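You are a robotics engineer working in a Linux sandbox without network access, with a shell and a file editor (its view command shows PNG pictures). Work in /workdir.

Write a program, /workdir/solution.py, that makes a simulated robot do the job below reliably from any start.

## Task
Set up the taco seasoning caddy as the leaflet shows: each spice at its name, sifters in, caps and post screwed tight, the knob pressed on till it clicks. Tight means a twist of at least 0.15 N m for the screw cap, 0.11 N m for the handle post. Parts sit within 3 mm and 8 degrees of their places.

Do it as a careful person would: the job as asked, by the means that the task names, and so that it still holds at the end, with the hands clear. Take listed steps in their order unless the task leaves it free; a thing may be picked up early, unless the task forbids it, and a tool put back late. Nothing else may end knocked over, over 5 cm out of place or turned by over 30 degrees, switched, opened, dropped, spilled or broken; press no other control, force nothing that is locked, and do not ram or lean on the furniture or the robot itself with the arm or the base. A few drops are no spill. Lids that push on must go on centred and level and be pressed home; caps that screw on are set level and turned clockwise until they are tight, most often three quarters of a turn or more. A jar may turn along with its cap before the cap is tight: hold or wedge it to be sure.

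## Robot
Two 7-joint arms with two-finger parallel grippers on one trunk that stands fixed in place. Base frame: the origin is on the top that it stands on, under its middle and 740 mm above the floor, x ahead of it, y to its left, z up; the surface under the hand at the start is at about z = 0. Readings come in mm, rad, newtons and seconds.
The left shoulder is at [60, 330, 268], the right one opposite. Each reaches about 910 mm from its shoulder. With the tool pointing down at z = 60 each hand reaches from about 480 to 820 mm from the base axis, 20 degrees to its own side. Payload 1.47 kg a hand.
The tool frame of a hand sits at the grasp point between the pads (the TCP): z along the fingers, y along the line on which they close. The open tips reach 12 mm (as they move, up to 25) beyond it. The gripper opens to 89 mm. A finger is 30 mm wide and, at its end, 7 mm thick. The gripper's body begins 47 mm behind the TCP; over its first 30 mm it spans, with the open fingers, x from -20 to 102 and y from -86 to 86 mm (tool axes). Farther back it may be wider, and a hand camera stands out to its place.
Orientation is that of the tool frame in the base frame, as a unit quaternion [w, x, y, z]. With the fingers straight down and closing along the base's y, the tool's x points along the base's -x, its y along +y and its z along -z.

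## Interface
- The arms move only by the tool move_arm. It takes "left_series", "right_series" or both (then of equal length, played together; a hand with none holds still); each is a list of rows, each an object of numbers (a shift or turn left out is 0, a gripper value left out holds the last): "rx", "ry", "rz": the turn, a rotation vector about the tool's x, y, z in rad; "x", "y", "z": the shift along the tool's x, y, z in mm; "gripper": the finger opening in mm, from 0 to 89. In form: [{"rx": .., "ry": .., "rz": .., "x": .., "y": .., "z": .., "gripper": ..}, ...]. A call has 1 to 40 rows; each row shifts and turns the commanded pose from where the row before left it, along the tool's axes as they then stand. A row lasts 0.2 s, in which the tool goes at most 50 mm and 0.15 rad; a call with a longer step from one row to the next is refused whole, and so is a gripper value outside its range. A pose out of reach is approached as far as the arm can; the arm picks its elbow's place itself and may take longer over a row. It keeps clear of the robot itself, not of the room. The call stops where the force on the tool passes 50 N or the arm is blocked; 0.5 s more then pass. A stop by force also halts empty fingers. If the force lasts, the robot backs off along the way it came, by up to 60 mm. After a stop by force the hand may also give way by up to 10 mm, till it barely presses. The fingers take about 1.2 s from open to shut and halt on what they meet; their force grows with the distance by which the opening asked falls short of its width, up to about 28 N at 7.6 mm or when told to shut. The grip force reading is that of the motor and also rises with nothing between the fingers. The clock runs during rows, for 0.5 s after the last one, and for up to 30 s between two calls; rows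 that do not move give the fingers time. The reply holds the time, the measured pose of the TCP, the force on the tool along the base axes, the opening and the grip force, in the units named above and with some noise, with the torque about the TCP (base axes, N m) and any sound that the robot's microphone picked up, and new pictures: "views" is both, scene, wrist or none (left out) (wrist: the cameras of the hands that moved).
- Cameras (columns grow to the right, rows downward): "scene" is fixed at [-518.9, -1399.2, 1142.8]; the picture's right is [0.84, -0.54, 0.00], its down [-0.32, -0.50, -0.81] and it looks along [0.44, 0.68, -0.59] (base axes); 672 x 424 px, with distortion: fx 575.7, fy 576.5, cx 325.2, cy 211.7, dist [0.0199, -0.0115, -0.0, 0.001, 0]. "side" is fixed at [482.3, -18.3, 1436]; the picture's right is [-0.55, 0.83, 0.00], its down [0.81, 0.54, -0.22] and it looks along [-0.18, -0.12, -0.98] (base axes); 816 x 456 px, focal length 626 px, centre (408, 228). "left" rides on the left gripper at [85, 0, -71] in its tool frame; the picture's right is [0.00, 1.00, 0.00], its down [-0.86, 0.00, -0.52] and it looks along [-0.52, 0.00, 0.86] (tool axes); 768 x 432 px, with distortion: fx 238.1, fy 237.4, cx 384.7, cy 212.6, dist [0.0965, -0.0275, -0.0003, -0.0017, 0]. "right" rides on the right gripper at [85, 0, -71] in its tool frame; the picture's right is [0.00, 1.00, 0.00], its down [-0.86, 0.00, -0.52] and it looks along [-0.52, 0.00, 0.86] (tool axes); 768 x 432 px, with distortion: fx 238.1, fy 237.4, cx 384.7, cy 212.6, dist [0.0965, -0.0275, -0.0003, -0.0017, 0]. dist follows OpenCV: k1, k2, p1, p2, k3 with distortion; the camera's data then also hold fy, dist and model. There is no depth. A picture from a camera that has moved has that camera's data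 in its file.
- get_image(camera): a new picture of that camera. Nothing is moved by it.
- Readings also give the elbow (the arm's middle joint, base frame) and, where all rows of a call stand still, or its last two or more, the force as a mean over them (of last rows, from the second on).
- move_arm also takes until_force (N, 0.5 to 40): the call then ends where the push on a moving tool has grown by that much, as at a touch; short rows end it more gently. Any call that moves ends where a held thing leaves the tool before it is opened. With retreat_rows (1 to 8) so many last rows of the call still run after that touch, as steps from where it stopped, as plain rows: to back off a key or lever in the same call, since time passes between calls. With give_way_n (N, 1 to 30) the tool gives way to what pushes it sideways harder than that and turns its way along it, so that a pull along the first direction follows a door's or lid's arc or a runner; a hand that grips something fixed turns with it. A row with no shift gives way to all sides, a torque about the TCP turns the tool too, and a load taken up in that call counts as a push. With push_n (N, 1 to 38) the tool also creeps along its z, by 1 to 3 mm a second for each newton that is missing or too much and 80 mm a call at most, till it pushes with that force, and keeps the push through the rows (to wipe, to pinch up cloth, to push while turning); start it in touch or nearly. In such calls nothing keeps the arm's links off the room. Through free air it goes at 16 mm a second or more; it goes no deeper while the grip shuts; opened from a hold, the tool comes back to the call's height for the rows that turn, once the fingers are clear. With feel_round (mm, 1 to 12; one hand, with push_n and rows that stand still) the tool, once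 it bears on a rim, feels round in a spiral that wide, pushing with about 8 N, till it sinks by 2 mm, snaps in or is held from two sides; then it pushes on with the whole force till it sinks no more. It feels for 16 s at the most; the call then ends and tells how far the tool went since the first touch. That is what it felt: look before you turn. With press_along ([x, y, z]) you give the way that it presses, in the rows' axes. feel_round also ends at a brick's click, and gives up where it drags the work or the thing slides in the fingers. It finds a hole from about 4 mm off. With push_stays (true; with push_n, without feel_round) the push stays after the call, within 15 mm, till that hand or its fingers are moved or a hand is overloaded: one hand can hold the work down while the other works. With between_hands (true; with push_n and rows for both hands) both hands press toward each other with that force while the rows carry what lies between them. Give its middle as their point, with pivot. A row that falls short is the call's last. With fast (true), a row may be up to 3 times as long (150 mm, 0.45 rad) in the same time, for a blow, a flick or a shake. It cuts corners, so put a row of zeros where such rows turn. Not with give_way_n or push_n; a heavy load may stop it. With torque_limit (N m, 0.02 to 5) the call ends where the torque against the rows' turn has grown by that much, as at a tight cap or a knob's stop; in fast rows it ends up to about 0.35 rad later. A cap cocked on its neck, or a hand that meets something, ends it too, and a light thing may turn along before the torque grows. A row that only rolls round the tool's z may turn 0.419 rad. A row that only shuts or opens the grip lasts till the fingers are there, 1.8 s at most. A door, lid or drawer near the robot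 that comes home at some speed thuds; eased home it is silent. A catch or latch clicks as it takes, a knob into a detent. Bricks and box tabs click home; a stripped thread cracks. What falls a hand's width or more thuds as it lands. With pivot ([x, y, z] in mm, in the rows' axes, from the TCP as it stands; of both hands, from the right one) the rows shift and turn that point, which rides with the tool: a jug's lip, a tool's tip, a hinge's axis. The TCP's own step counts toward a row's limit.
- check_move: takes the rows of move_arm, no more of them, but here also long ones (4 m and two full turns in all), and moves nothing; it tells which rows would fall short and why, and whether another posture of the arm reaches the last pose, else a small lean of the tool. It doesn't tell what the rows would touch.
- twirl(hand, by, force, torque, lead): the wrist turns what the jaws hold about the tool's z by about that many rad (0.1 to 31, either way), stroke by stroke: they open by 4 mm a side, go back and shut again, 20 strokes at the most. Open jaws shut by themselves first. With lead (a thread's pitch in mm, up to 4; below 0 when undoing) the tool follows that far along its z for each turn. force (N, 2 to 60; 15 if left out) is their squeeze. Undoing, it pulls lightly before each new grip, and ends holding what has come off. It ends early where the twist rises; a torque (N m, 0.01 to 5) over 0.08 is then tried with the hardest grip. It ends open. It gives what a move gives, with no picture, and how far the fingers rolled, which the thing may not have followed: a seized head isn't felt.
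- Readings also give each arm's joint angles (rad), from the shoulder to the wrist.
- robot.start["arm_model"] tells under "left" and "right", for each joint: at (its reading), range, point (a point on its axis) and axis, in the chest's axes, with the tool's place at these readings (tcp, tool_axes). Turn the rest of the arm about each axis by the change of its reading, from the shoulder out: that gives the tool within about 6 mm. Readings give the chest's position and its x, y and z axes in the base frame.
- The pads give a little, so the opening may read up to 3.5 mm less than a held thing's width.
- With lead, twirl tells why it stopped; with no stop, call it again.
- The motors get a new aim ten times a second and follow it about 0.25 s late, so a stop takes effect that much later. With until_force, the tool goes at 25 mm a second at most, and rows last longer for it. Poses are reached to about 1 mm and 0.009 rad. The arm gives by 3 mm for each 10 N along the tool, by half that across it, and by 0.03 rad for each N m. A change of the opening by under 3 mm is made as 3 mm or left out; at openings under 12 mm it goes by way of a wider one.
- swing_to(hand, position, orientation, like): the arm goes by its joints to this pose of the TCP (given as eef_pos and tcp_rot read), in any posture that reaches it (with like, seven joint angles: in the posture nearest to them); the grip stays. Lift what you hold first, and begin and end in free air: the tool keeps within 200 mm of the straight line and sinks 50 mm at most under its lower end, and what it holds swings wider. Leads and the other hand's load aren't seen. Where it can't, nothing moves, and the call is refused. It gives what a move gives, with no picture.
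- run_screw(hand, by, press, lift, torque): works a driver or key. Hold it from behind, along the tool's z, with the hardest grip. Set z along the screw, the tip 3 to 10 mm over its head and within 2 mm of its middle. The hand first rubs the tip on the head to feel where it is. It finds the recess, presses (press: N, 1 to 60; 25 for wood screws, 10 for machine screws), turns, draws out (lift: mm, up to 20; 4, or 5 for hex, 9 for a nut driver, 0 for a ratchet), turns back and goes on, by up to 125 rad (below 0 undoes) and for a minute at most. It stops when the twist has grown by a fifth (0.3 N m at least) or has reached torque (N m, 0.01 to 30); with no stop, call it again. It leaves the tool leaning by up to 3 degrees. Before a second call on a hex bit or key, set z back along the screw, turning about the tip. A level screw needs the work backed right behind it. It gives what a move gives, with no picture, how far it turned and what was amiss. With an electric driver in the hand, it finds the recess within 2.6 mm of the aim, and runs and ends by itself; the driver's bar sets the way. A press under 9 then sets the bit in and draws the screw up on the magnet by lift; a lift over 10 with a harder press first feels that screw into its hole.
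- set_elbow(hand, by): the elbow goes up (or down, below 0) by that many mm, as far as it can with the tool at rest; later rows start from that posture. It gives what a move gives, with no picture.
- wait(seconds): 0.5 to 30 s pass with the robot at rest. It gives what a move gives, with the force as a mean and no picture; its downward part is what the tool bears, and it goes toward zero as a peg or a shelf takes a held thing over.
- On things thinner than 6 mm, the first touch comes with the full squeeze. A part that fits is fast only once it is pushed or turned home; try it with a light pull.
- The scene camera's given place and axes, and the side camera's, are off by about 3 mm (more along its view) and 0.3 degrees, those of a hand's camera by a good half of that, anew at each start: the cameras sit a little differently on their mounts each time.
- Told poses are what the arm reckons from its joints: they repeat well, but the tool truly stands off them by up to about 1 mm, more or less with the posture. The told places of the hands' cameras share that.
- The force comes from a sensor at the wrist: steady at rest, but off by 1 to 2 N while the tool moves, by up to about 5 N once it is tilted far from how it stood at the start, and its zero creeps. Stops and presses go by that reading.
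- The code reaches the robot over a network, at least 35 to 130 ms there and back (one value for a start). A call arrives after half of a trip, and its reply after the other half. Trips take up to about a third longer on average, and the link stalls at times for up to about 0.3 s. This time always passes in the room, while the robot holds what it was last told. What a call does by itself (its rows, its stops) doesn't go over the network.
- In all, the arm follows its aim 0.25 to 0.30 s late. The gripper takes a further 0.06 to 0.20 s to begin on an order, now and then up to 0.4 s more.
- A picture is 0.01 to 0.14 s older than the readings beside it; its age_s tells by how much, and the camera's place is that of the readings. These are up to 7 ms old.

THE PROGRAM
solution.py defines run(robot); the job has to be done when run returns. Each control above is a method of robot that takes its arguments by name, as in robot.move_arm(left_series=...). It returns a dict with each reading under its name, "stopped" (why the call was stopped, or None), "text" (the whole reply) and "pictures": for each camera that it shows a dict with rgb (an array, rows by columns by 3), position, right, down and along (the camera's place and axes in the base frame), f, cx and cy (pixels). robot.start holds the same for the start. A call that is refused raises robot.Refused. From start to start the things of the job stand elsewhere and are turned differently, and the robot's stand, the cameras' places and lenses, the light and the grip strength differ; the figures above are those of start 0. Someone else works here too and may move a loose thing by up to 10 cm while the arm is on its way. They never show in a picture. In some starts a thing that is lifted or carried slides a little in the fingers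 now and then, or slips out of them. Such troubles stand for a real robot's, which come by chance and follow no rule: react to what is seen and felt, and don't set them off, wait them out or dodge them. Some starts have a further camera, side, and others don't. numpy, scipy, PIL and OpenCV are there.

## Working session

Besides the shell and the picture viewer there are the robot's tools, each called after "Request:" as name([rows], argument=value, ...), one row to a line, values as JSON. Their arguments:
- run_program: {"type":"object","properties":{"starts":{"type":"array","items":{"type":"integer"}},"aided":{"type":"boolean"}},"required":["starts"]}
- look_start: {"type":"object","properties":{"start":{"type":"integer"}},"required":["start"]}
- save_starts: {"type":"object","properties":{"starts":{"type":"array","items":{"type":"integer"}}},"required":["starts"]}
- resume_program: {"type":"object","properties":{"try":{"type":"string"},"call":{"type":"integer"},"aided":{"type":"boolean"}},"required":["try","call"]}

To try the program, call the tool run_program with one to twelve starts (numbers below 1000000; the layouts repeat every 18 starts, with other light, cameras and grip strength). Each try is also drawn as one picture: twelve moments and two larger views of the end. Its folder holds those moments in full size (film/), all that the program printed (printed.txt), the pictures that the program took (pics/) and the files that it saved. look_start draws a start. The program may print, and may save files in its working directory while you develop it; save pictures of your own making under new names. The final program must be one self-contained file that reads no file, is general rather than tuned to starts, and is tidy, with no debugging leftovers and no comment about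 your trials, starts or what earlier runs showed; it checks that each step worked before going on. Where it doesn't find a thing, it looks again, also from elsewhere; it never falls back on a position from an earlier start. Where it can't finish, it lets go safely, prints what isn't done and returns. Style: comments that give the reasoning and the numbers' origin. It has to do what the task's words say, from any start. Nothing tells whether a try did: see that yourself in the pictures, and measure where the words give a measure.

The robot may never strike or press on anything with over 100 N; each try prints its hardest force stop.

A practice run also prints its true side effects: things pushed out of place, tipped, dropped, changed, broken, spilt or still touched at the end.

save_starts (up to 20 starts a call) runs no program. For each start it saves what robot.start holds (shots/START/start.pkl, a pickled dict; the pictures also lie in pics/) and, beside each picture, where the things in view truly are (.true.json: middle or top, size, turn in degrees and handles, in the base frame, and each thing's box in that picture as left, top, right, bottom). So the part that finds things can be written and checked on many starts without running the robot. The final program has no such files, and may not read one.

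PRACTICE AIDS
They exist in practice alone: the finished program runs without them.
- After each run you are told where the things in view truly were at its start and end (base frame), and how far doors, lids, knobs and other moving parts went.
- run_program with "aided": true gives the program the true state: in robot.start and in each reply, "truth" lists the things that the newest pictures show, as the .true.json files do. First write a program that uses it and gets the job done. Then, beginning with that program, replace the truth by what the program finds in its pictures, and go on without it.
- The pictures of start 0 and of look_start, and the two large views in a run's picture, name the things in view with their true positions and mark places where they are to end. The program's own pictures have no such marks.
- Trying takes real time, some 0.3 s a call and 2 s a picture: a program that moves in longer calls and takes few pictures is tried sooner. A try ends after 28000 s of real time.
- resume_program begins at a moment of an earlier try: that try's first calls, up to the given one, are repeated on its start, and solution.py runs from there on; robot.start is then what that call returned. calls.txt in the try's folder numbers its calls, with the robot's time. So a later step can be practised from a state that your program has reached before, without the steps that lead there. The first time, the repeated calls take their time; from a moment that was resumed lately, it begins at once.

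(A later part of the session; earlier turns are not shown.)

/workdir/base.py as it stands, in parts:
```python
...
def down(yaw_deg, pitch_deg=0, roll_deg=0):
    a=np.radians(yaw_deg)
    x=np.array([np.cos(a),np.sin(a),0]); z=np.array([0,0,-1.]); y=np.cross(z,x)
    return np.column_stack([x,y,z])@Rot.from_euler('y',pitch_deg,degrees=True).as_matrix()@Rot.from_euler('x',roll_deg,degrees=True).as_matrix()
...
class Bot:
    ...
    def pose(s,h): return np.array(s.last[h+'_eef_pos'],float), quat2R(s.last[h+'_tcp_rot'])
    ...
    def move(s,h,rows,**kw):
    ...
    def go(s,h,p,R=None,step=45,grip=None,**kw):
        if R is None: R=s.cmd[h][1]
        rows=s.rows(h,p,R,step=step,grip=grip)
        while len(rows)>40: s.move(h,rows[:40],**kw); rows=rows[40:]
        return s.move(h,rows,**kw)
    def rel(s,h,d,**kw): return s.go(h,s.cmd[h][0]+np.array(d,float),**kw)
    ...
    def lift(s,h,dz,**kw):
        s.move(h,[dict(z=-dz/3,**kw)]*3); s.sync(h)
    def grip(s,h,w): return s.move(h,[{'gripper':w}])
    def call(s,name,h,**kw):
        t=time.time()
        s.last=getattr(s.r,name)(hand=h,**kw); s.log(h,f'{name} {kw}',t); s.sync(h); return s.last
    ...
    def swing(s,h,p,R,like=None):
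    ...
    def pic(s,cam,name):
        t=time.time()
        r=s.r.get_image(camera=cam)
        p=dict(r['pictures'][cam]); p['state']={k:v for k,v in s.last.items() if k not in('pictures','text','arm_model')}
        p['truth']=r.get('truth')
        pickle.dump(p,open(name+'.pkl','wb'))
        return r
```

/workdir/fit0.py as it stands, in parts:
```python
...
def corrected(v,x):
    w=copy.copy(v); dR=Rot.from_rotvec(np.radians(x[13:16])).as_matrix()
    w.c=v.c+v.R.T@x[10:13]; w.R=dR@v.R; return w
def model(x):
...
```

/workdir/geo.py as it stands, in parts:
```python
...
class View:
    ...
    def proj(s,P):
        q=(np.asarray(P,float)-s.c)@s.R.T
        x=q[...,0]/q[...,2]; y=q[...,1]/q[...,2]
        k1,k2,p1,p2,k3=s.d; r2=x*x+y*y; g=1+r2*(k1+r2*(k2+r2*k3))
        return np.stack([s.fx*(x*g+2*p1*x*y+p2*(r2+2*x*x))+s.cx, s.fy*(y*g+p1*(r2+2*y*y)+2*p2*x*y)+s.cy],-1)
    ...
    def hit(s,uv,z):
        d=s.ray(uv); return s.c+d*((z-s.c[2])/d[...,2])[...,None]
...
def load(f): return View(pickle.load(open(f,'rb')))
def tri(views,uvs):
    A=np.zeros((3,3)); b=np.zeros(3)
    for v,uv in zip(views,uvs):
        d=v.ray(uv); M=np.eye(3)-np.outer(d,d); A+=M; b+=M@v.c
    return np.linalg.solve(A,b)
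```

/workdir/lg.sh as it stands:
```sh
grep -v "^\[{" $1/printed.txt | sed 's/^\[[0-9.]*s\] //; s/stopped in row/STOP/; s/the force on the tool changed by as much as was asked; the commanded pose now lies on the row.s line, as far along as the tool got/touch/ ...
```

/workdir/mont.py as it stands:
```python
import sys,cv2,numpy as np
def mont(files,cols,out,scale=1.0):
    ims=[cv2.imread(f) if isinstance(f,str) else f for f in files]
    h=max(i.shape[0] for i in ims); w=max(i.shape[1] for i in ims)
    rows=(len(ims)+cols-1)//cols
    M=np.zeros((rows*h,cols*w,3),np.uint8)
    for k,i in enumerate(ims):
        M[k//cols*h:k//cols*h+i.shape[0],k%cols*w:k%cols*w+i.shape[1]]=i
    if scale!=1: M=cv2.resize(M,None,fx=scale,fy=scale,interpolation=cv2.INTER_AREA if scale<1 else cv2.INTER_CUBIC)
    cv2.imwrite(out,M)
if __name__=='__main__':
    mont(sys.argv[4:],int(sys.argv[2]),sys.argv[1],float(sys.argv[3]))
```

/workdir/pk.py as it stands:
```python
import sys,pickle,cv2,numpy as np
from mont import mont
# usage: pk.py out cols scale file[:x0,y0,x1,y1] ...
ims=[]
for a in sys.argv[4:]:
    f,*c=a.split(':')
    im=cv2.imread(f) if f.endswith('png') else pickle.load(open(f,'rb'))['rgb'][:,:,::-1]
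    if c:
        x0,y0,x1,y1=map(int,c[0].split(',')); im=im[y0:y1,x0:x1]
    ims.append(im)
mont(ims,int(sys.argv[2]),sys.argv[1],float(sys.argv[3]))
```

```bash
cd /workdir
tail -3 runs/007_start6/calls.txt
python3 - <<'E'
from geo import *
vs=[];uv=[]
for f in ('k_above','k_above2','k_above3'):
    v=load(f'runs/006_start6/{f}.pkl'); r=v.rgb.astype(int)
    m=((r[...,0]>2.5*r[...,1])&(r[...,0]>60)).astype(np.uint8)
    n,l,st,c=cv2.connectedComponentsWithStats(m)
    for i in range(1,n):
        if st[i,4]>600 and abs(c[i,0]-384)<60: print(f,st[i],v.hit(c[i],12).round(1), st[i,2]/238*np.dot(v.hit(c[i],20)-v.c,v.R[2])); vs.append(v); uv.append(c[i])
print(tri(vs,uv))
E
cat > exp.py <<'E'
def run(robot):
    b=Bot(robot)
    def tr(name):
        r=b.pic('left',name); print('   ',[(t['name'],t['centre'],t['yaw'],t['tilt'],t['foot_top_z']) for t in r['truth'] if t['centre'][2]>55 and 'post' in t['name']])
    C=np.array([344,0.])
    h='right'
    b.go(h,[400,-100,300]); b.swing(h,[400,-382,300],down(180),like=[0,-0.5,0,2,0,1.5,2.5])
    h='left'; R=down(190)
    b.go(h,[458,345,230],R,grip=50)
    b.go(h,[458,345,115]); b.grip(h,0)
    b.go(h,[458,345,260]); b.go(h,[*C,260]); b.go(h,[*C,152]); b.pic(h,'p_pre')
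    for d in [(0,0),(1,0),(2,0),(3,0),(-1,0),(-2,0),(-3,0),(0,1),(0,2),(0,3),(0,-1),(0,-2),(0,-3)]:
        print(d)
        b.go(h,[*(C+d),148]); b.rel(h,[0,0,-20],step=2,until_force=3); b.go(h,[*(C+d),148])
E
cat base.py exp.py > solution.py
```

```text
93 142.3 s get_image
94 143.5 s move_arm
95 143.6 s get_image
k_above [ 365  201   37   40 1157] [ 492.3 -384.    12. ] 37.284601272297536
k_above2 [ 357  171   52   57 2316] [ 492. -384.   12.] 37.40651324061867
k_above3 [ 357  173   50   56 2258] [ 490.5 -385.4   12. ] 36.000583806307105
[ 489.41181711 -383.851625     16.26429814]
```

Request:
resume_program(try="007_start6", call=57, aided=true)

```text
start 6: the program ran to its end; ended at 133 s after 48 calls; force stops 0; side effects: caddy post is still touched; picture: runs/008_start6/film.png
truly, at the start (base frame, mm): chilli shaker middle [364.0, 345.0, 48.0], turned -85.0 degrees; cumin shaker middle [178.0, 339.0, 41.0], turned -46.0 degrees; paprika shaker middle [282.0, 235.0, 48.0], turned 19.0 degrees; garlic shaker middle [166.0, 219.0, 41.0], turned 124.0 degrees; oregano shaker middle [450.0, 272.0, 48.0], turned 87.0 degrees; sifter insert middle [299.0, -203.0, 14.0], turned 50.0 degrees; sifter insert middle [175.0, -147.0, 7.0], turned 120.0 degrees; sifter insert middle [242.0, -289.0, 14.0], turned -4.0 degrees; sifter insert middle [300.0, -353.0, 14.0], turned 89.0 degrees; sifter insert middle [174.0, -228.0, 7.0], turned -26.0 degrees; screw cap middle [383.0, -190.0, 19.0], turned -90.0 degrees; screw cap middle [383.0, -265.0, 19.0], turned -90.0 degrees; screw cap middle [407.0, -398.0, 15.0], turned 24.0 degrees; screw cap middle [448.0, -190.0, 19.0], turned -90.0 degrees; screw cap middle [474.0, -297.0, 19.0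], turned -44.0 degrees; handle post middle [458.0, 345.0, 76.0], turned -93.0 degrees
truly, at the end (base frame, mm): chilli shaker middle [364.0, 345.0, 48.0], turned -85.0 degrees; cumin shaker middle [178.0, 339.0, 41.0], turned -46.0 degrees; paprika shaker middle [394.0, -35.0, 63.0], turned 55.0 degrees; garlic shaker middle [166.0, 219.0, 41.0], turned 124.0 degrees; oregano shaker middle [450.0, 272.0, 48.0], turned 87.0 degrees; sifter insert middle [394.0, -34.0, 107.0], turned 51.0 degrees; sifter insert middle [175.0, -147.0, 7.0], turned 120.0 degrees; sifter insert middle [242.0, -289.0, 14.0], turned -4.0 degrees; sifter insert middle [300.0, -353.0, 14.0], turned 89.0 degrees; sifter insert middle [174.0, -228.0, 7.0], turned -26.0 degrees; screw cap middle [383.0, -190.0, 19.0], turned -90.0 degrees; screw cap middle [383.0, -265.0, 19.0], turned -90.0 degrees; screw cap middle [407.0, -398.0, 15.0], turned 24.0 degrees; screw cap middle [448.0, -190.0, 19.0], turned -90.0 degrees; screw cap middle [474.0, -297.0, 19.0], turned -44.0 degrees; handle post middle [343.0, -4.0, 108.0], turned -94.0 degrees
2 -0.  -0.1] F=[0.3, 0.2, -0.4] T=[-0.03, 0.06, 0.0] w=21.6 gf=27.8 
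[1.8s] t=122.5 left n=10 {'until_force': 3} pos=[344.2, 1.8, 144.4] yaw=-170.1 e=[ 0.2 -1.2 16.4] [-0.1 -0.  -0.1] F=[0.0, 0.2, 0.4] T=[-0.01, 0.04, 0.0] w=21.6 gf=28.0 ["stopped in row 4 (left hand): the force on the tool changed by as much as was asked; the commanded pose now lies on the row's line, as far along as the tool got"]
[1.4s] t=123.3 left n=1  pos=[344.1, 2.0, 147.9] yaw=-170.1 e=[ 0.1 -1.  -0.1] [-0.2 -0.  -0.1] F=[0.2, 0.0, -0.6] T=[0.01, 0.03, -0.01] w=21.6 gf=28.4 
(0, -1)
[1.0s] t=124.2 left n=1  pos=[343.4, -2.2, 147.5] yaw=-170.2 e=[-0.6 -1.2 -0.5] [-0.1 -0.  -0.2] F=[0.3, 0.0, -0.5] T=[0.02, 0.06, 0.01] w=21.6 gf=27.5 
[1.9s] t=125.6 left n=10 {'until_force': 3} pos=[343.9, -2.2, 144.4] yaw=-170.1 e=[-0.1 -1.2 16.4] [-0.1 -0.  -0.1] F=[0.0, 0.4, 0.3] T=[0.0, 0.05, 0.01] w=21.6 gf=28.1 ["stopped in row 4 (left hand): the force on the tool changed by as much as was asked; the commanded pose now lies on the row's line, as far along as the tool got"]
[1.2s] t=126.4 left n=1  pos=[343.5, -2.0, 148.5] yaw=-170.1 e=[-0.5 -1.   0.5] [-0.2 -0.  -0.1] F=[0.1, 0.0, -0.5] T=[0.01, 0.03, 0.01] w=21.6 gf=28.2 
(0, -2)
[1.0s] t=127.2 left n=1  pos=[343.4, -3.1, 148.5] yaw=-170.2 e=[-0.6 -1.1  0.5] [-0.1 -0.  -0.2] F=[0.1, -0.1, -0.3] T=[0.01, 0.03, 0.0] w=21.6 gf=27.8 
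[2.0s] t=128.7 left n=10 {'until_force': 3} pos=[343.6, -3.4, 144.5] yaw=-170.2 e=[-0.4 -1.4 16.5] [-0.1 -0.  -0.2] F=[0.1, 0.0, 0.7] T=[0.04, 0.04, 0.0] w=21.6 gf=27.7 ["stopped in row 4 (left hand): the force on the tool changed by as much as was asked; the commanded pose now lies on the row's line, as far along as the tool got"]
[1.2s] t=129.5 left n=1  pos=[343.5, -3.1, 147.6] yaw=-170.1 e=[-0.5 -1.1 -0.4] [-0.1 -0.  -0.1] F=[0.3, 0.1, -0.4] T=[-0.01, 0.06, 0.0] w=21.6 gf=27.7 
(0, -3)
[1.5s] t=130.5 left n=1  pos=[343.4, -4.2, 148.5] yaw=-170.1 e=[-0.6 -1.2  0.5] [-0.1 -0.  -0.1] F=[0.0, 0.1, -0.5] T=[0.0, 0.01, 0.0] w=21.6 gf=27.6 
[2.0s] t=132.0 left n=10 {'until_force': 3} pos=[343.6, -4.4, 144.7] yaw=-170.1 e=[-0.4 -1.4 16.7] [-0.1 -0.  -0.1] F=[-0.1, 0.3, 0.3] T=[0.02, 0.04, 0.01] w=21.6 gf=28.0 ["stopped in row 4 (left hand): the force on the tool changed by as much as was asked; the commanded pose now lies on the row's line, as far along as the tool got"]
[1.2s] t=132.8 left n=1  pos=[343.5, -4.2, 147.6] yaw=-170.1 e=[-0.5 -1.2 -0.4] [-0.1 -0.  -0.1] F=[0.1, 0.3, -0.4] T=[-0.03, 0.03, 0.0] w=21.6 gf=27.8
```

```bash
cd /workdir; sed -n 55,60p runs/007_start6/calls.txt; sh lg.sh runs/008_start6 1,8p 200; sh lg.sh runs/008_start6 p | grep "until\|^(" | sed 's/.*pos=//' | cut -c1-22 | paste - - ; python3 - <<'E'
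from fit0 import *
x=np.array([344,0,21.44,180,65.9,21.73,24.71,16.1,3.9,6.5,2.38,-.77,2.58,.3,-.08,.11,-.23])
v=corrected(load('runs/008_start6/p_pre.pkl'),x)
im=cv2.resize(v.rgb[:,:,::-1],None,fx=3,fy=3,interpolation=cv2.INTER_CUBIC)
for p in v.proj(model(x)[0]): cv2.circle(im,tuple(((p*3+1)*16).astype(int)),16,(0,255,0),-1,cv2.LINE_AA,4)
cv2.imwrite('tmp/m1.png',im[200:1000,700:1600])
E
```

```text
55 70.3 s move_arm
56 71.2 s move_arm
57 72.0 s move_arm
58 72.8 s move_arm
59 74.2 s move_arm
60 77.0 s move_arm
t=73.5 right n=4  pos=[400.0, -99.9, 299.6] yaw=159.9 e=[ 0.   0.1 -0.4] [ 0.2 -0.   0. ] F=[-0.5, -0.2, -0.3] T=[0.03, -0.07, 0.0] w=7.1 gf=0.2 
t=79.9 right swing q=[-0.506, -0.485, 0.284, 2.271, 0.138, 1.34, 2.857] pos=[399.8, -381.8, 300.7] yaw=180.0 e=[-0.2  0.2  0.7] [ 0.1 -0.1  0. ] F=[0.1, 0.5, -0.2] T=[-0.07, 0.02, 0.0] w=7.1 gf=0.0 
t=81.3 left n=4  pos=[457.6, 345.4, 229.8] yaw=-170.2 e=[-0.4  0.4 -0.2] [-0.2  0.4 -0.2] F=[0.0, 0.1, 0.1] T=[-0.02, 0.01, 0.0] w=50.0 gf=0.0 
t=82.5 left n=3  pos=[458.2, 344.6, 115.5] yaw=-170.2 e=[ 0.2 -0.4  0.5] [-0.2  0.4 -0.2] F=[0.4, 0.6, 0.1] T=[-0.09, 0.06, -0.02] w=50.0 gf=0.0 
t=84.2 left n=1  pos=[457.9, 344.7, 115.5] yaw=-170.1 e=[-0.1 -0.3  0.5] [-0.2  0.1 -0.1] F=[0.1, 0.2, 0.4] T=[-0.04, 0.06, 0.0] w=21.6 gf=27.9 
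t=85.8 left n=4  pos=[457.8, 344.6, 260.4] yaw=-170.1 e=[-0.2 -0.4  0.4] [-0.2 -0.  -0.1] F=[0.1, -0.1, -0.3] T=[0.01, 0.03, -0.01] w=21.6 gf=27.4 
t=89.0 left n=9  pos=[344.7, 0.6, 260.0] yaw=-170.1 e=[0.7 0.6 0. ] [-0.2 -0.  -0.1] F=[0.4, 0.2, -0.5] T=[-0.03, 0.07, 0.0] w=21.6 gf=27.9 
t=91.0 left n=3  pos=[344.1, -1.2, 151.9] yaw=-170.1 e=[ 0.1 -1.2 -0.1] [-0.1 -0.  -0.1] F=[-0.1, 0.3, -0.1] T=[-0.03, -0.01, 0.0] w=21.6 gf=27.9 
(0, 0)	[343.5, -1.0, 143.9] y
(1, 0)	[344.7, -1.0, 143.3] y
(2, 0)	[345.7, -0.8, 144.3] y
(3, 0)	[346.9, -1.4, 144.4] y
(-1, 0)	[343.8, -0.4, 142.7] y
(-2, 0)	[341.7, -1.6, 144.2] y
(-3, 0)	[341.0, -0.8, 144.3] y
(0, 1)	[344.3, 0.5, 134.1] ya
(0, 2)	[343.9, 1.0, 144.7] ya
(0, 3)	[344.2, 1.8, 144.4] ya
(0, -1)	[343.9, -2.2, 144.4] y
(0, -2)	[343.6, -3.4, 144.5] y
(0, -3)	[343.6, -4.4, 144.7] y
```

View /workdir/tmp/m1.png

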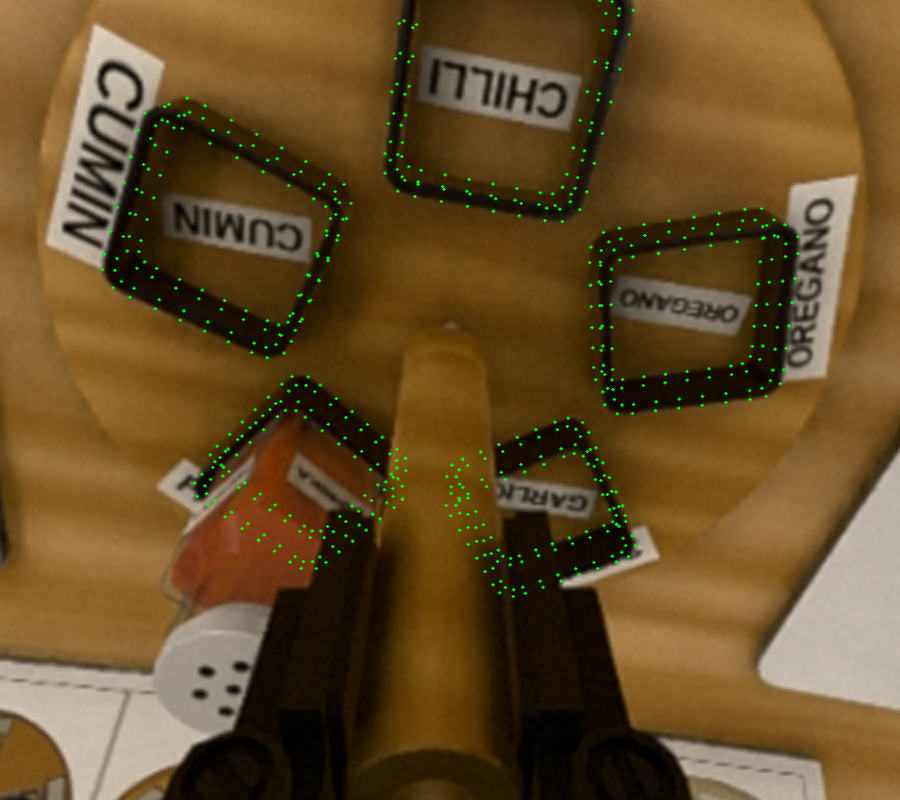

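```bash
cd /workdir; sh lg.sh runs/008_start6 p 170| grep -A9 "^(0, 1)"; ls runs/008_start6/film
```

```text
(0, 1)
t=113.9 left n=1  pos=[344.0, -0.0, 147.8] yaw=-170.1 e=[ 0.  -1.  -0.2] [-0.1 -0.  -0.1] F=[0.0, -0.1, -0.5] T=[0.01, 0.01, 0.0] w=21.6 gf=27.4 
t=116.2 left n=10 {'until_force': 3} pos=[344.3, 0.5, 134.1] yaw=-170.1 e=[ 0.3 -0.5  6.1] [-0.1 -0.  -0.1] F=[1.5, -0.1, -0.5] T=[0.07, 0.0, 0.01] w=21.6 gf=28.1 ["STOP 
t=117.0 left n=1  pos=[346.5, -3.5, 153.0] yaw=-170.1 e=[ 2.5 -4.5  5. ] [-0.8 -0.3 -0.1] F=[0.5, -1.0, 3.4] T=[0.1, 0.06, 0.0] w=21.6 gf=27.6 
(0, 2)
t=118.0 left n=1  pos=[343.8, 0.8, 148.4] yaw=-170.1 e=[-0.2 -1.2  0.4] [-0.2 -0.  -0.1] F=[0.1, -0.1, -0.2] T=[0.03, 0.02, 0.0] w=21.6 gf=28.2 
t=119.5 left n=10 {'until_force': 3} pos=[343.9, 1.0, 144.7] yaw=-170.1 e=[-0.1 -1.  16.7] [-0.1 -0.  -0.1] F=[0.0, 0.1, 0.6] T=[0.02, 0.07, 0.0] w=21.6 gf=27.8 ["STOP 4 
t=120.3 left n=1  pos=[343.8, 1.0, 147.8] yaw=-170.1 e=[-0.2 -1.  -0.2] [-0.2 -0.  -0.1] F=[0.0, 0.0, -0.3] T=[0.01, 0.0, 0.0] w=21.6 gf=28.1 
(0, 3)
t=121.1 left n=1  pos=[344.1, 2.0, 147.5] yaw=-170.1 e=[ 0.1 -1.  -0.5] [-0.2 -0.  -0.1] F=[0.3, 0.2, -0.4] T=[-0.03, 0.06, 0.0] w=21.6 gf=27.8 
00_44s.png
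01_50s.png
02_63s.png
03_69s.png
04_80s.png
05_86s.png
06_97s.png
07_103s.png
08_109s.png
09_116s.png
10_130s.png
11_133s.png
```

```bash
cd /workdir
cat > exp.py <<'E'
def run(robot):
    b=Bot(robot)
    def tr(name):
        r=b.pic('left',name); print('   ',[(t['name'],t['centre'],t['yaw'],t['tilt'],t['foot_top_z']) for t in r['truth'] if t['centre'][2]>55 and ('post' in t['name'] or 'papr' in t['name'])])
    C=np.array([344,0.])
    h='right'
    b.go(h,[400,-100,300]); b.swing(h,[400,-382,300],down(200),like=[-0.5,-0.5,0,2,0,1.5,2.5])
    h='left'; R=down(190)
    b.go(h,[458,345,230],R,grip=50)
    b.go(h,[458,345,115]); b.grip(h,0)
    b.go(h,[458,345,260]); b.go(h,[*C,260]); 
    q7=b.last[h+'_joint angles'][6]; n=int((2.8-q7)/0.4); b.move(h,[{'rz':-0.4}]*n); print(b.last[h+'_joint angles'])
    b.go(h,[*C,150]); b.pic(h,'p_pre')
    b.rel(h,[0,0,-20],step=2,until_force=3)
    b.move(h,[{}]*5,push_n=6)
    b.move(h,[{}]*5,push_n=6,give_way_n=1)
    for i in range(6):
        b.move(h,[{'rz':0.2}]*4,push_n=6,torque_limit=0.15)
        if b.last['stopped']: break
    tr('p_1')
    b.call('twirl',h,by=25,force=20,torque=0.18,lead=1.25); tr(f'p_tw')
    b.lift(h,90); b.pic(h,'p_done'); b.go(h,[330,250,300])
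    h='right'
    b.go(h,[490,-384,100],down(200),grip=55); b.go(h,[490,-384,33]); b.grip(h,0); b.go(h,[490,-384,230]); b.pic(h,'k_hand')
    b.go(h,[*C,230],down(170)); b.go(h,[*C,200]); b.pic(h,'k_pre')
    b.rel(h,[0,0,-30],step=2,until_force=3); b.pic(h,'k_on')
    for f in (6,12,20,30,37):
        b.move(h,[{}]*5,push_n=f,give_way_n=2)
        if 'click' in b.last['text']: break
    b.pic(h,'k_in')
    b.move(h,[{'z':-3}]*2); b.grip(h,55); b.lift(h,60); b.pic(h,'k_done'); tr('end')
E
cat base.py exp.py > solution.py
```

```text
(no output)
```

Request:
resume_program(try="007_start6", call=94, aided=true)

```text
start 6: the program ran to its end; ended at 275 s after 46 calls; force stops 0; side effects: none; picture: runs/009_start6/film.png
truly, at the start (base frame, mm): chilli shaker middle [364.0, 345.0, 48.0], turned -85.0 degrees; cumin shaker middle [178.0, 339.0, 41.0], turned -46.0 degrees; paprika shaker middle [282.0, 235.0, 48.0], turned 19.0 degrees; garlic shaker middle [166.0, 219.0, 41.0], turned 124.0 degrees; oregano shaker middle [450.0, 272.0, 48.0], turned 87.0 degrees; sifter insert middle [299.0, -203.0, 14.0], turned 50.0 degrees; sifter insert middle [175.0, -147.0, 7.0], turned 120.0 degrees; sifter insert middle [242.0, -289.0, 14.0], turned -4.0 degrees; sifter insert middle [300.0, -353.0, 14.0], turned 89.0 degrees; sifter insert middle [174.0, -228.0, 7.0], turned -26.0 degrees; screw cap middle [383.0, -190.0, 19.0], turned -90.0 degrees; screw cap middle [383.0, -265.0, 19.0], turned -90.0 degrees; screw cap middle [407.0, -398.0, 15.0], turned 24.0 degrees; screw cap middle [448.0, -190.0, 19.0], turned -90.0 degrees; screw cap middle [474.0, -297.0, 19.0], turned -44.0 degrees; handle post middle [458.0, 345.0, 76.0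], turned -93.0 degrees
truly, at the end (base frame, mm): chilli shaker middle [364.0, 345.0, 48.0], turned -85.0 degrees; cumin shaker middle [178.0, 339.0, 41.0], turned -46.0 degrees; paprika shaker middle [401.0, -35.0, 66.0], turned 53.0 degrees; garlic shaker middle [166.0, 219.0, 41.0], turned 124.0 degrees; oregano shaker middle [450.0, 272.0, 48.0], turned 87.0 degrees; sifter insert middle [404.0, -29.0, 106.0], turned 49.0 degrees; sifter insert middle [175.0, -147.0, 7.0], turned 120.0 degrees; sifter insert middle [242.0, -289.0, 14.0], turned -4.0 degrees; sifter insert middle [300.0, -353.0, 14.0], turned 89.0 degrees; sifter insert middle [174.0, -228.0, 7.0], turned -26.0 degrees; screw cap middle [383.0, -190.0, 19.0], turned -90.0 degrees; screw cap middle [404.0, -30.0, 104.0], turned -79.0 degrees; screw cap middle [407.0, -398.0, 15.0], turned 24.0 degrees; screw cap middle [448.0, -190.0, 19.0], turned -90.0 degrees; screw cap middle [474.0, -297.0, 19.0], turned -44.0 degrees; handle post middle [345.0, 0.0, 91.0], turned -170.0 degrees
-0.01] w=54.7 gf=0.1 
[3.3s] t=252.2 right n=1  pos=[491.3, -382.7, 34.5] yaw=-160.0 e=[1.3 1.3 1.5] [ 0.2 -0.3  0. ] F=[2.1, 0.2, 2.3] T=[-0.06, -0.01, -0.02] w=37.7 gf=27.5 
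[2.9s] t=253.8 right n=5  pos=[490.0, -383.2, 230.3] yaw=-160.0 e=[0.  0.8 0.3] [ 0.2 -0.2  0. ] F=[0.1, 0.6, -0.2] T=[-0.11, -0.01, 0.0] w=36.4 gf=23.8 
[4.5s] t=257.0 right n=10  pos=[375.6, -83.6, 231.2] yaw=176.7 e=[ 31.6 -83.6   1.2] [ 0.2 -0.1  6.7] F=[0.4, 0.6, -0.3] T=[-0.09, 0.05, 0.0] w=36.4 gf=23.6 ["right hand out of reach, approached as far as the arm can: row 8 (row 8: the arm would meet the robot's body; short by 8.0 mm and 0.017 rad)"]
[2.3s] t=257.9 right n=1  pos=[376.0, -83.7, 200.8] yaw=176.7 e=[ 32.  -83.7   0.8] [ 0.3 -0.1  6.7] F=[0.1, 0.4, -0.9] T=[-0.06, 0.01, 0.01] w=36.4 gf=23.7 
[7.3s] t=262.5 right n=15 {'until_force': 3} pos=[376.1, -83.0, 170.2] yaw=176.7 e=[ 32.1 -83.    0.2] [ 0.2 -0.1  6.7] F=[0.2, 0.1, -0.4] T=[-0.03, 0.01, 0.0] w=36.4 gf=24.0 
[2.8s] t=264.2 right n=5 {'push_n': 6, 'give_way_n': 2} pos=[376.3, -83.0, 157.5] yaw=176.7 e=[ 32.3 -83.  -12.5] [ 0.2 -0.1  6.7] F=[0.3, 0.5, -0.2] T=[-0.09, 0.02, 0.0] w=36.4 gf=24.3 
[3.2s] t=265.8 right n=5 {'push_n': 12, 'give_way_n': 2} pos=[375.5, -83.2, 131.5] yaw=176.7 e=[ -0.8  -0.2 -26. ] [0. 0. 0.] F=[0.2, 0.1, -0.8] T=[-0.02, 0.03, 0.0] w=36.4 gf=24.5 
[4.4s] t=267.5 right n=5 {'push_n': 20, 'give_way_n': 2} pos=[373.2, -84.2, 116.2] yaw=177.0 e=[ -2.3  -1.  -15.3] [0.7 0.1 0.3] F=[0.3, 0.3, -1.0] T=[-0.05, 0.03, -0.01] w=36.4 gf=23.9 
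[3.8s] t=269.1 right n=5 {'push_n': 30, 'give_way_n': 2} pos=[374.4, -84.2, 96.0] yaw=177.2 e=[  1.2   0.  -20.2] [ 1.  -0.8  0.2] F=[-7.3, -4.0, 19.4] T=[0.39, -0.23, 0.22] w=36.4 gf=24.1 
[5.4s] t=270.7 right n=5 {'push_n': 37, 'give_way_n': 2} pos=[373.6, -84.9, 94.8] yaw=177.3 e=[-0.8 -0.7 -1.2] [ 1.5 -1.1  0.1] F=[-3.2, -2.9, 33.1] T=[0.69, -0.26, 0.12] w=36.0 gf=23.2 
[3.4s] t=271.9 right n=2  pos=[373.0, -85.2, 95.1] yaw=177.2 e=[-0.4  0.1 -5.7] [-0.3  0.1 -0.1] F=[0.7, -0.6, 22.3] T=[0.57, -0.32, 0.01] w=36.0 gf=23.7 
[4.3s] t=273.7 right n=1  pos=[372.9, -85.4, 94.8] yaw=177.1 e=[-0.5 -0.1 -6. ] [-0.4  0.2 -0.2] F=[-0.1, -1.2, -0.1] T=[-0.05, 0.04, -0.01] w=54.7 gf=0.0 
[1.9s] t=274.9 right n=3  pos=[367.8, -87.7, 142.8] yaw=177.1 e=[ -3.6   1.1 -17.8] [-1.7  1.3 -0.2] F=[0.0, 0.6, 0.2] T=[-0.08, 0.0, -0.01] w=54.7 gf=0.1 
    [('paprika shaker', [401.0, -35.0, 66.0], 53.0, 8, [22.0, 110.0]), ('handle post', [345.0, 0.0, 91.0], -170.0, 0, [22.0, 159.0])]
```

```bash
cd /workdir; d=runs/009_start6; sh lg.sh $d '8,$p' 330; python3 pk.py tmp/m2.png 4 1.6 $d/{p_pre,p_tw,p_done,k_hand,k_pre,k_on,k_in,k_done}.pkl:234,100,534,380
```

```text
t=160.7 left n=12  pos=[343.8, -0.0, 260.5] yaw=105.0 e=[-0.2 -0.   0.5] [ 0.1 -0.1 -0.1] F=[0.0, 0.2, -0.5] T=[-0.03, 0.01, 0.0] w=21.6 gf=28.2 
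[1.173, -0.14, -0.293, 2.093, -0.047, 1.183, 2.73]
t=162.7 left n=3  pos=[344.0, -0.8, 149.4] yaw=104.7 e=[ 0.  -0.8 -0.6] [ 0.1 -0.1 -0.3] F=[0.1, 0.0, -0.2] T=[0.01, 0.03, 0.01] w=21.6 gf=27.6 
t=165.2 left n=10 {'until_force': 3} pos=[344.2, -0.5, 135.4] yaw=104.7 e=[ 0.2 -0.5  5.4] [ 0.3 -0.  -0.3] F=[-0.3, 0.2, 0.3] T=[-0.01, 0.03, 0.01] w=21.6 gf=27.8 ["STOP 9 (left hand): touch"]
t=166.9 left n=5 {'push_n': 6} pos=[344.3, -0.6, 135.4] yaw=104.7 e=[ 0.3 -0.6  0. ] [ 0.2  0.  -0.3] F=[-1.7, 1.9, 4.4] T=[0.05, 0.08, 0.01] w=21.6 gf=28.0 
t=168.5 left n=5 {'push_n': 6, 'give_way_n': 1} pos=[344.1, -0.4, 135.4] yaw=104.7 e=[-0.2  0.2  0. ] [-0.1 -0.2 -0. ] F=[-0.3, 0.3, 4.8] T=[0.04, 0.09, 0.01] w=21.6 gf=28.5 
t=169.9 left n=4 {'push_n': 6, 'torque_limit': 0.15} pos=[343.7, -0.2, 135.3] yaw=59.1 e=[-0.4  0.2 -0.1] [-0.1  0.1  0.2] F=[0.1, -0.4, 5.1] T=[0.12, 0.1, 0.03] w=21.6 gf=28.0 
t=171.4 left n=4 {'push_n': 6, 'torque_limit': 0.15} pos=[343.6, 0.2, 135.1] yaw=13.4 e=[-0.1  0.4 -0.2] [-0.   0.2  0.2] F=[-0.6, 0.9, 7.2] T=[0.11, 0.14, 0.02] w=21.6 gf=27.8 
t=172.8 left n=4 {'push_n': 6, 'torque_limit': 0.15} pos=[343.8, 0.4, 135.0] yaw=-32.4 e=[ 0.2  0.2 -0.1] [ 0.2  0.1 -0. ] F=[-1.9, 2.8, 6.6] T=[0.08, 0.12, 0.02] w=21.6 gf=27.7 
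t=174.2 left n=4 {'push_n': 6, 'torque_limit': 0.15} pos=[343.9, 0.7, 134.8] yaw=-78.2 e=[ 0.1  0.3 -0.2] [-0.1 -0.2  0. ] F=[0.3, 2.0, 5.7] T=[0.07, 0.1, 0.02] w=21.6 gf=27.9 
t=175.7 left n=4 {'push_n': 6, 'torque_limit': 0.15} pos=[344.4, 0.5, 134.6] yaw=-123.9 e=[ 0.5 -0.2 -0.2] [-0.1  0.1  0.1] F=[0.5, 1.7, 5.3] T=[0.13, 0.13, 0.03] w=21.6 gf=28.1 
t=177.1 left n=4 {'push_n': 6, 'torque_limit': 0.15} pos=[344.7, 0.2, 134.5] yaw=-170.1 e=[ 0.3 -0.3 -0.1] [ 0.2  0.  -0.3] F=[0.3, 1.8, 5.5] T=[0.09, 0.13, 0.02] w=21.6 gf=27.9 
    [('paprika shaker', [399.0, -39.0, 63.0], 52.0, 0, [22.0, 104.0]), ('handle post', [345.0, 0.0, 94.0], -92.0, 0, [25.0, 162.0])]
t=243.1 left twirl {'by': 25, 'force': 20, 'torque': 0.18, 'lead': 1.25} pos=[344.1, -0.1, 131.0] yaw=-21.8 e=[-0.6 -0.3 -3.5] [ -0.   -0.  148.3] F=[-0.3, 0.4, 0.2] T=[-0.04, -0.03, 0.0] w=32.3 gf=0.0 ['fingers rolled: 13.98', 'strokes: 7', 'stopped: the twist at the wrist rose to the torque asked for']
    [('paprika shaker', [399.0, -39.0, 63.0], 52.0, 0, [22.0, 104.0]), ('handle post', [345.0, 0.0, 91.0], -170.0, 0, [22.0, 159.0])]
t=245.2 left n=3  pos=[344.4, 0.4, 220.2] yaw=-21.8 e=[ 0.4  0.3 -0.8] [0. 0. 0.] F=[0.2, 0.3, 0.2] T=[-0.03, 0.03, 0.0] w=32.3 gf=0.0 
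t=247.9 left n=6  pos=[330.2, 249.7, 301.0] yaw=-21.8 e=[ 0.2 -0.3  1. ] [0. 0. 0.] F=[-0.1, 0.2, 0.2] T=[-0.02, -0.01, 0.0] w=32.3 gf=0.1 
t=249.5 right n=5  pos=[490.5, -382.6, 100.5] yaw=-160.0 e=[0.5 1.4 0.5] [0.2 0.  0. ] F=[0.5, 0.3, 0.0] T=[-0.05, 0.07, 0.0] w=54.7 gf=0.1 
t=250.6 right n=2  pos=[490.5, -382.2, 32.2] yaw=-160.0 e=[ 0.5  1.8 -0.8] [0.1 0.  0. ] F=[-0.3, 0.7, -0.7] T=[-0.12, -0.05, -0.01] w=54.7 gf=0.1 
t=252.2 right n=1  pos=[491.3, -382.7, 34.5] yaw=-160.0 e=[1.3 1.3 1.5] [ 0.2 -0.3  0. ] F=[2.1, 0.2, 2.3] T=[-0.06, -0.01, -0.02] w=37.7 gf=27.5 
t=253.8 right n=5  pos=[490.0, -383.2, 230.3] yaw=-160.0 e=[0.  0.8 0.3] [ 0.2 -0.2  0. ] F=[0.1, 0.6, -0.2] T=[-0.11, -0.01, 0.0] w=36.4 gf=23.8 
t=257.0 right n=10  pos=[375.6, -83.6, 231.2] yaw=176.7 e=[ 31.6 -83.6   1.2] [ 0.2 -0.1  6.7] F=[0.4, 0.6, -0.3] T=[-0.09, 0.05, 0.0] w=36.4 gf=23.6 ["right hand out of reach, approached as far as the arm can: row 8 (row 8: the arm would meet the robot's body; short by 8.0 mm and 0.017 rad)"]
t=257.9 right n=1  pos=[376.0, -83.7, 200.8] yaw=176.7 e=[ 32.  -83.7   0.8] [ 0.3 -0.1  6.7] F=[0.1, 0.4, -0.9] T=[-0.06, 0.01, 0.01] w=36.4 gf=23.7 
t=262.5 right n=15 {'until_force': 3} pos=[376.1, -83.0, 170.2] yaw=176.7 e=[ 32.1 -83.    0.2] [ 0.2 -0.1  6.7] F=[0.2, 0.1, -0.4] T=[-0.03, 0.01, 0.0] w=36.4 gf=24.0 
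t=264.2 right n=5 {'push_n': 6, 'give_way_n': 2} pos=[376.3, -83.0, 157.5] yaw=176.7 e=[ 32.3 -83.  -12.5] [ 0.2 -0.1  6.7] F=[0.3, 0.5, -0.2] T=[-0.09, 0.02, 0.0] w=36.4 gf=24.3 
t=265.8 right n=5 {'push_n': 12, 'give_way_n': 2} pos=[375.5, -83.2, 131.5] yaw=176.7 e=[ -0.8  -0.2 -26. ] [0. 0. 0.] F=[0.2, 0.1, -0.8] T=[-0.02, 0.03, 0.0] w=36.4 gf=24.5 
t=267.5 right n=5 {'push_n': 20, 'give_way_n': 2} pos=[373.2, -84.2, 116.2] yaw=177.0 e=[ -2.3  -1.  -15.3] [0.7 0.1 0.3] F=[0.3, 0.3, -1.0] T=[-0.05, 0.03, -0.01] w=36.4 gf=23.9 
t=269.1 right n=5 {'push_n': 30, 'give_way_n': 2} pos=[374.4, -84.2, 96.0] yaw=177.2 e=[  1.2   0.  -20.2] [ 1.  -0.8  0.2] F=[-7.3, -4.0, 19.4] T=[0.39, -0.23, 0.22] w=36.4 gf=24.1 
t=270.7 right n=5 {'push_n': 37, 'give_way_n': 2} pos=[373.6, -84.9, 94.8] yaw=177.3 e=[-0.8 -0.7 -1.2] [ 1.5 -1.1  0.1] F=[-3.2, -2.9, 33.1] T=[0.69, -0.26, 0.12] w=36.0 gf=23.2 
t=271.9 right n=2  pos=[373.0, -85.2, 95.1] yaw=177.2 e=[-0.4  0.1 -5.7] [-0.3  0.1 -0.1] F=[0.7, -0.6, 22.3] T=[0.57, -0.32, 0.01] w=36.0 gf=23.7 
t=273.7 right n=1  pos=[372.9, -85.4, 94.8] yaw=177.1 e=[-0.5 -0.1 -6. ] [-0.4  0.2 -0.2] F=[-0.1, -1.2, -0.1] T=[-0.05, 0.04, -0.01] w=54.7 gf=0.0 
t=274.9 right n=3  pos=[367.8, -87.7, 142.8] yaw=177.1 e=[ -3.6   1.1 -17.8] [-1.7  1.3 -0.2] F=[0.0, 0.6, 0.2] T=[-0.08, 0.0, -0.01] w=54.7 gf=0.1 
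    [('paprika shaker', [401.0, -35.0, 66.0], 53.0, 8, [22.0, 110.0]), ('handle post', [345.0, 0.0, 91.0], -170.0, 0, [22.0, 159.0])]
```

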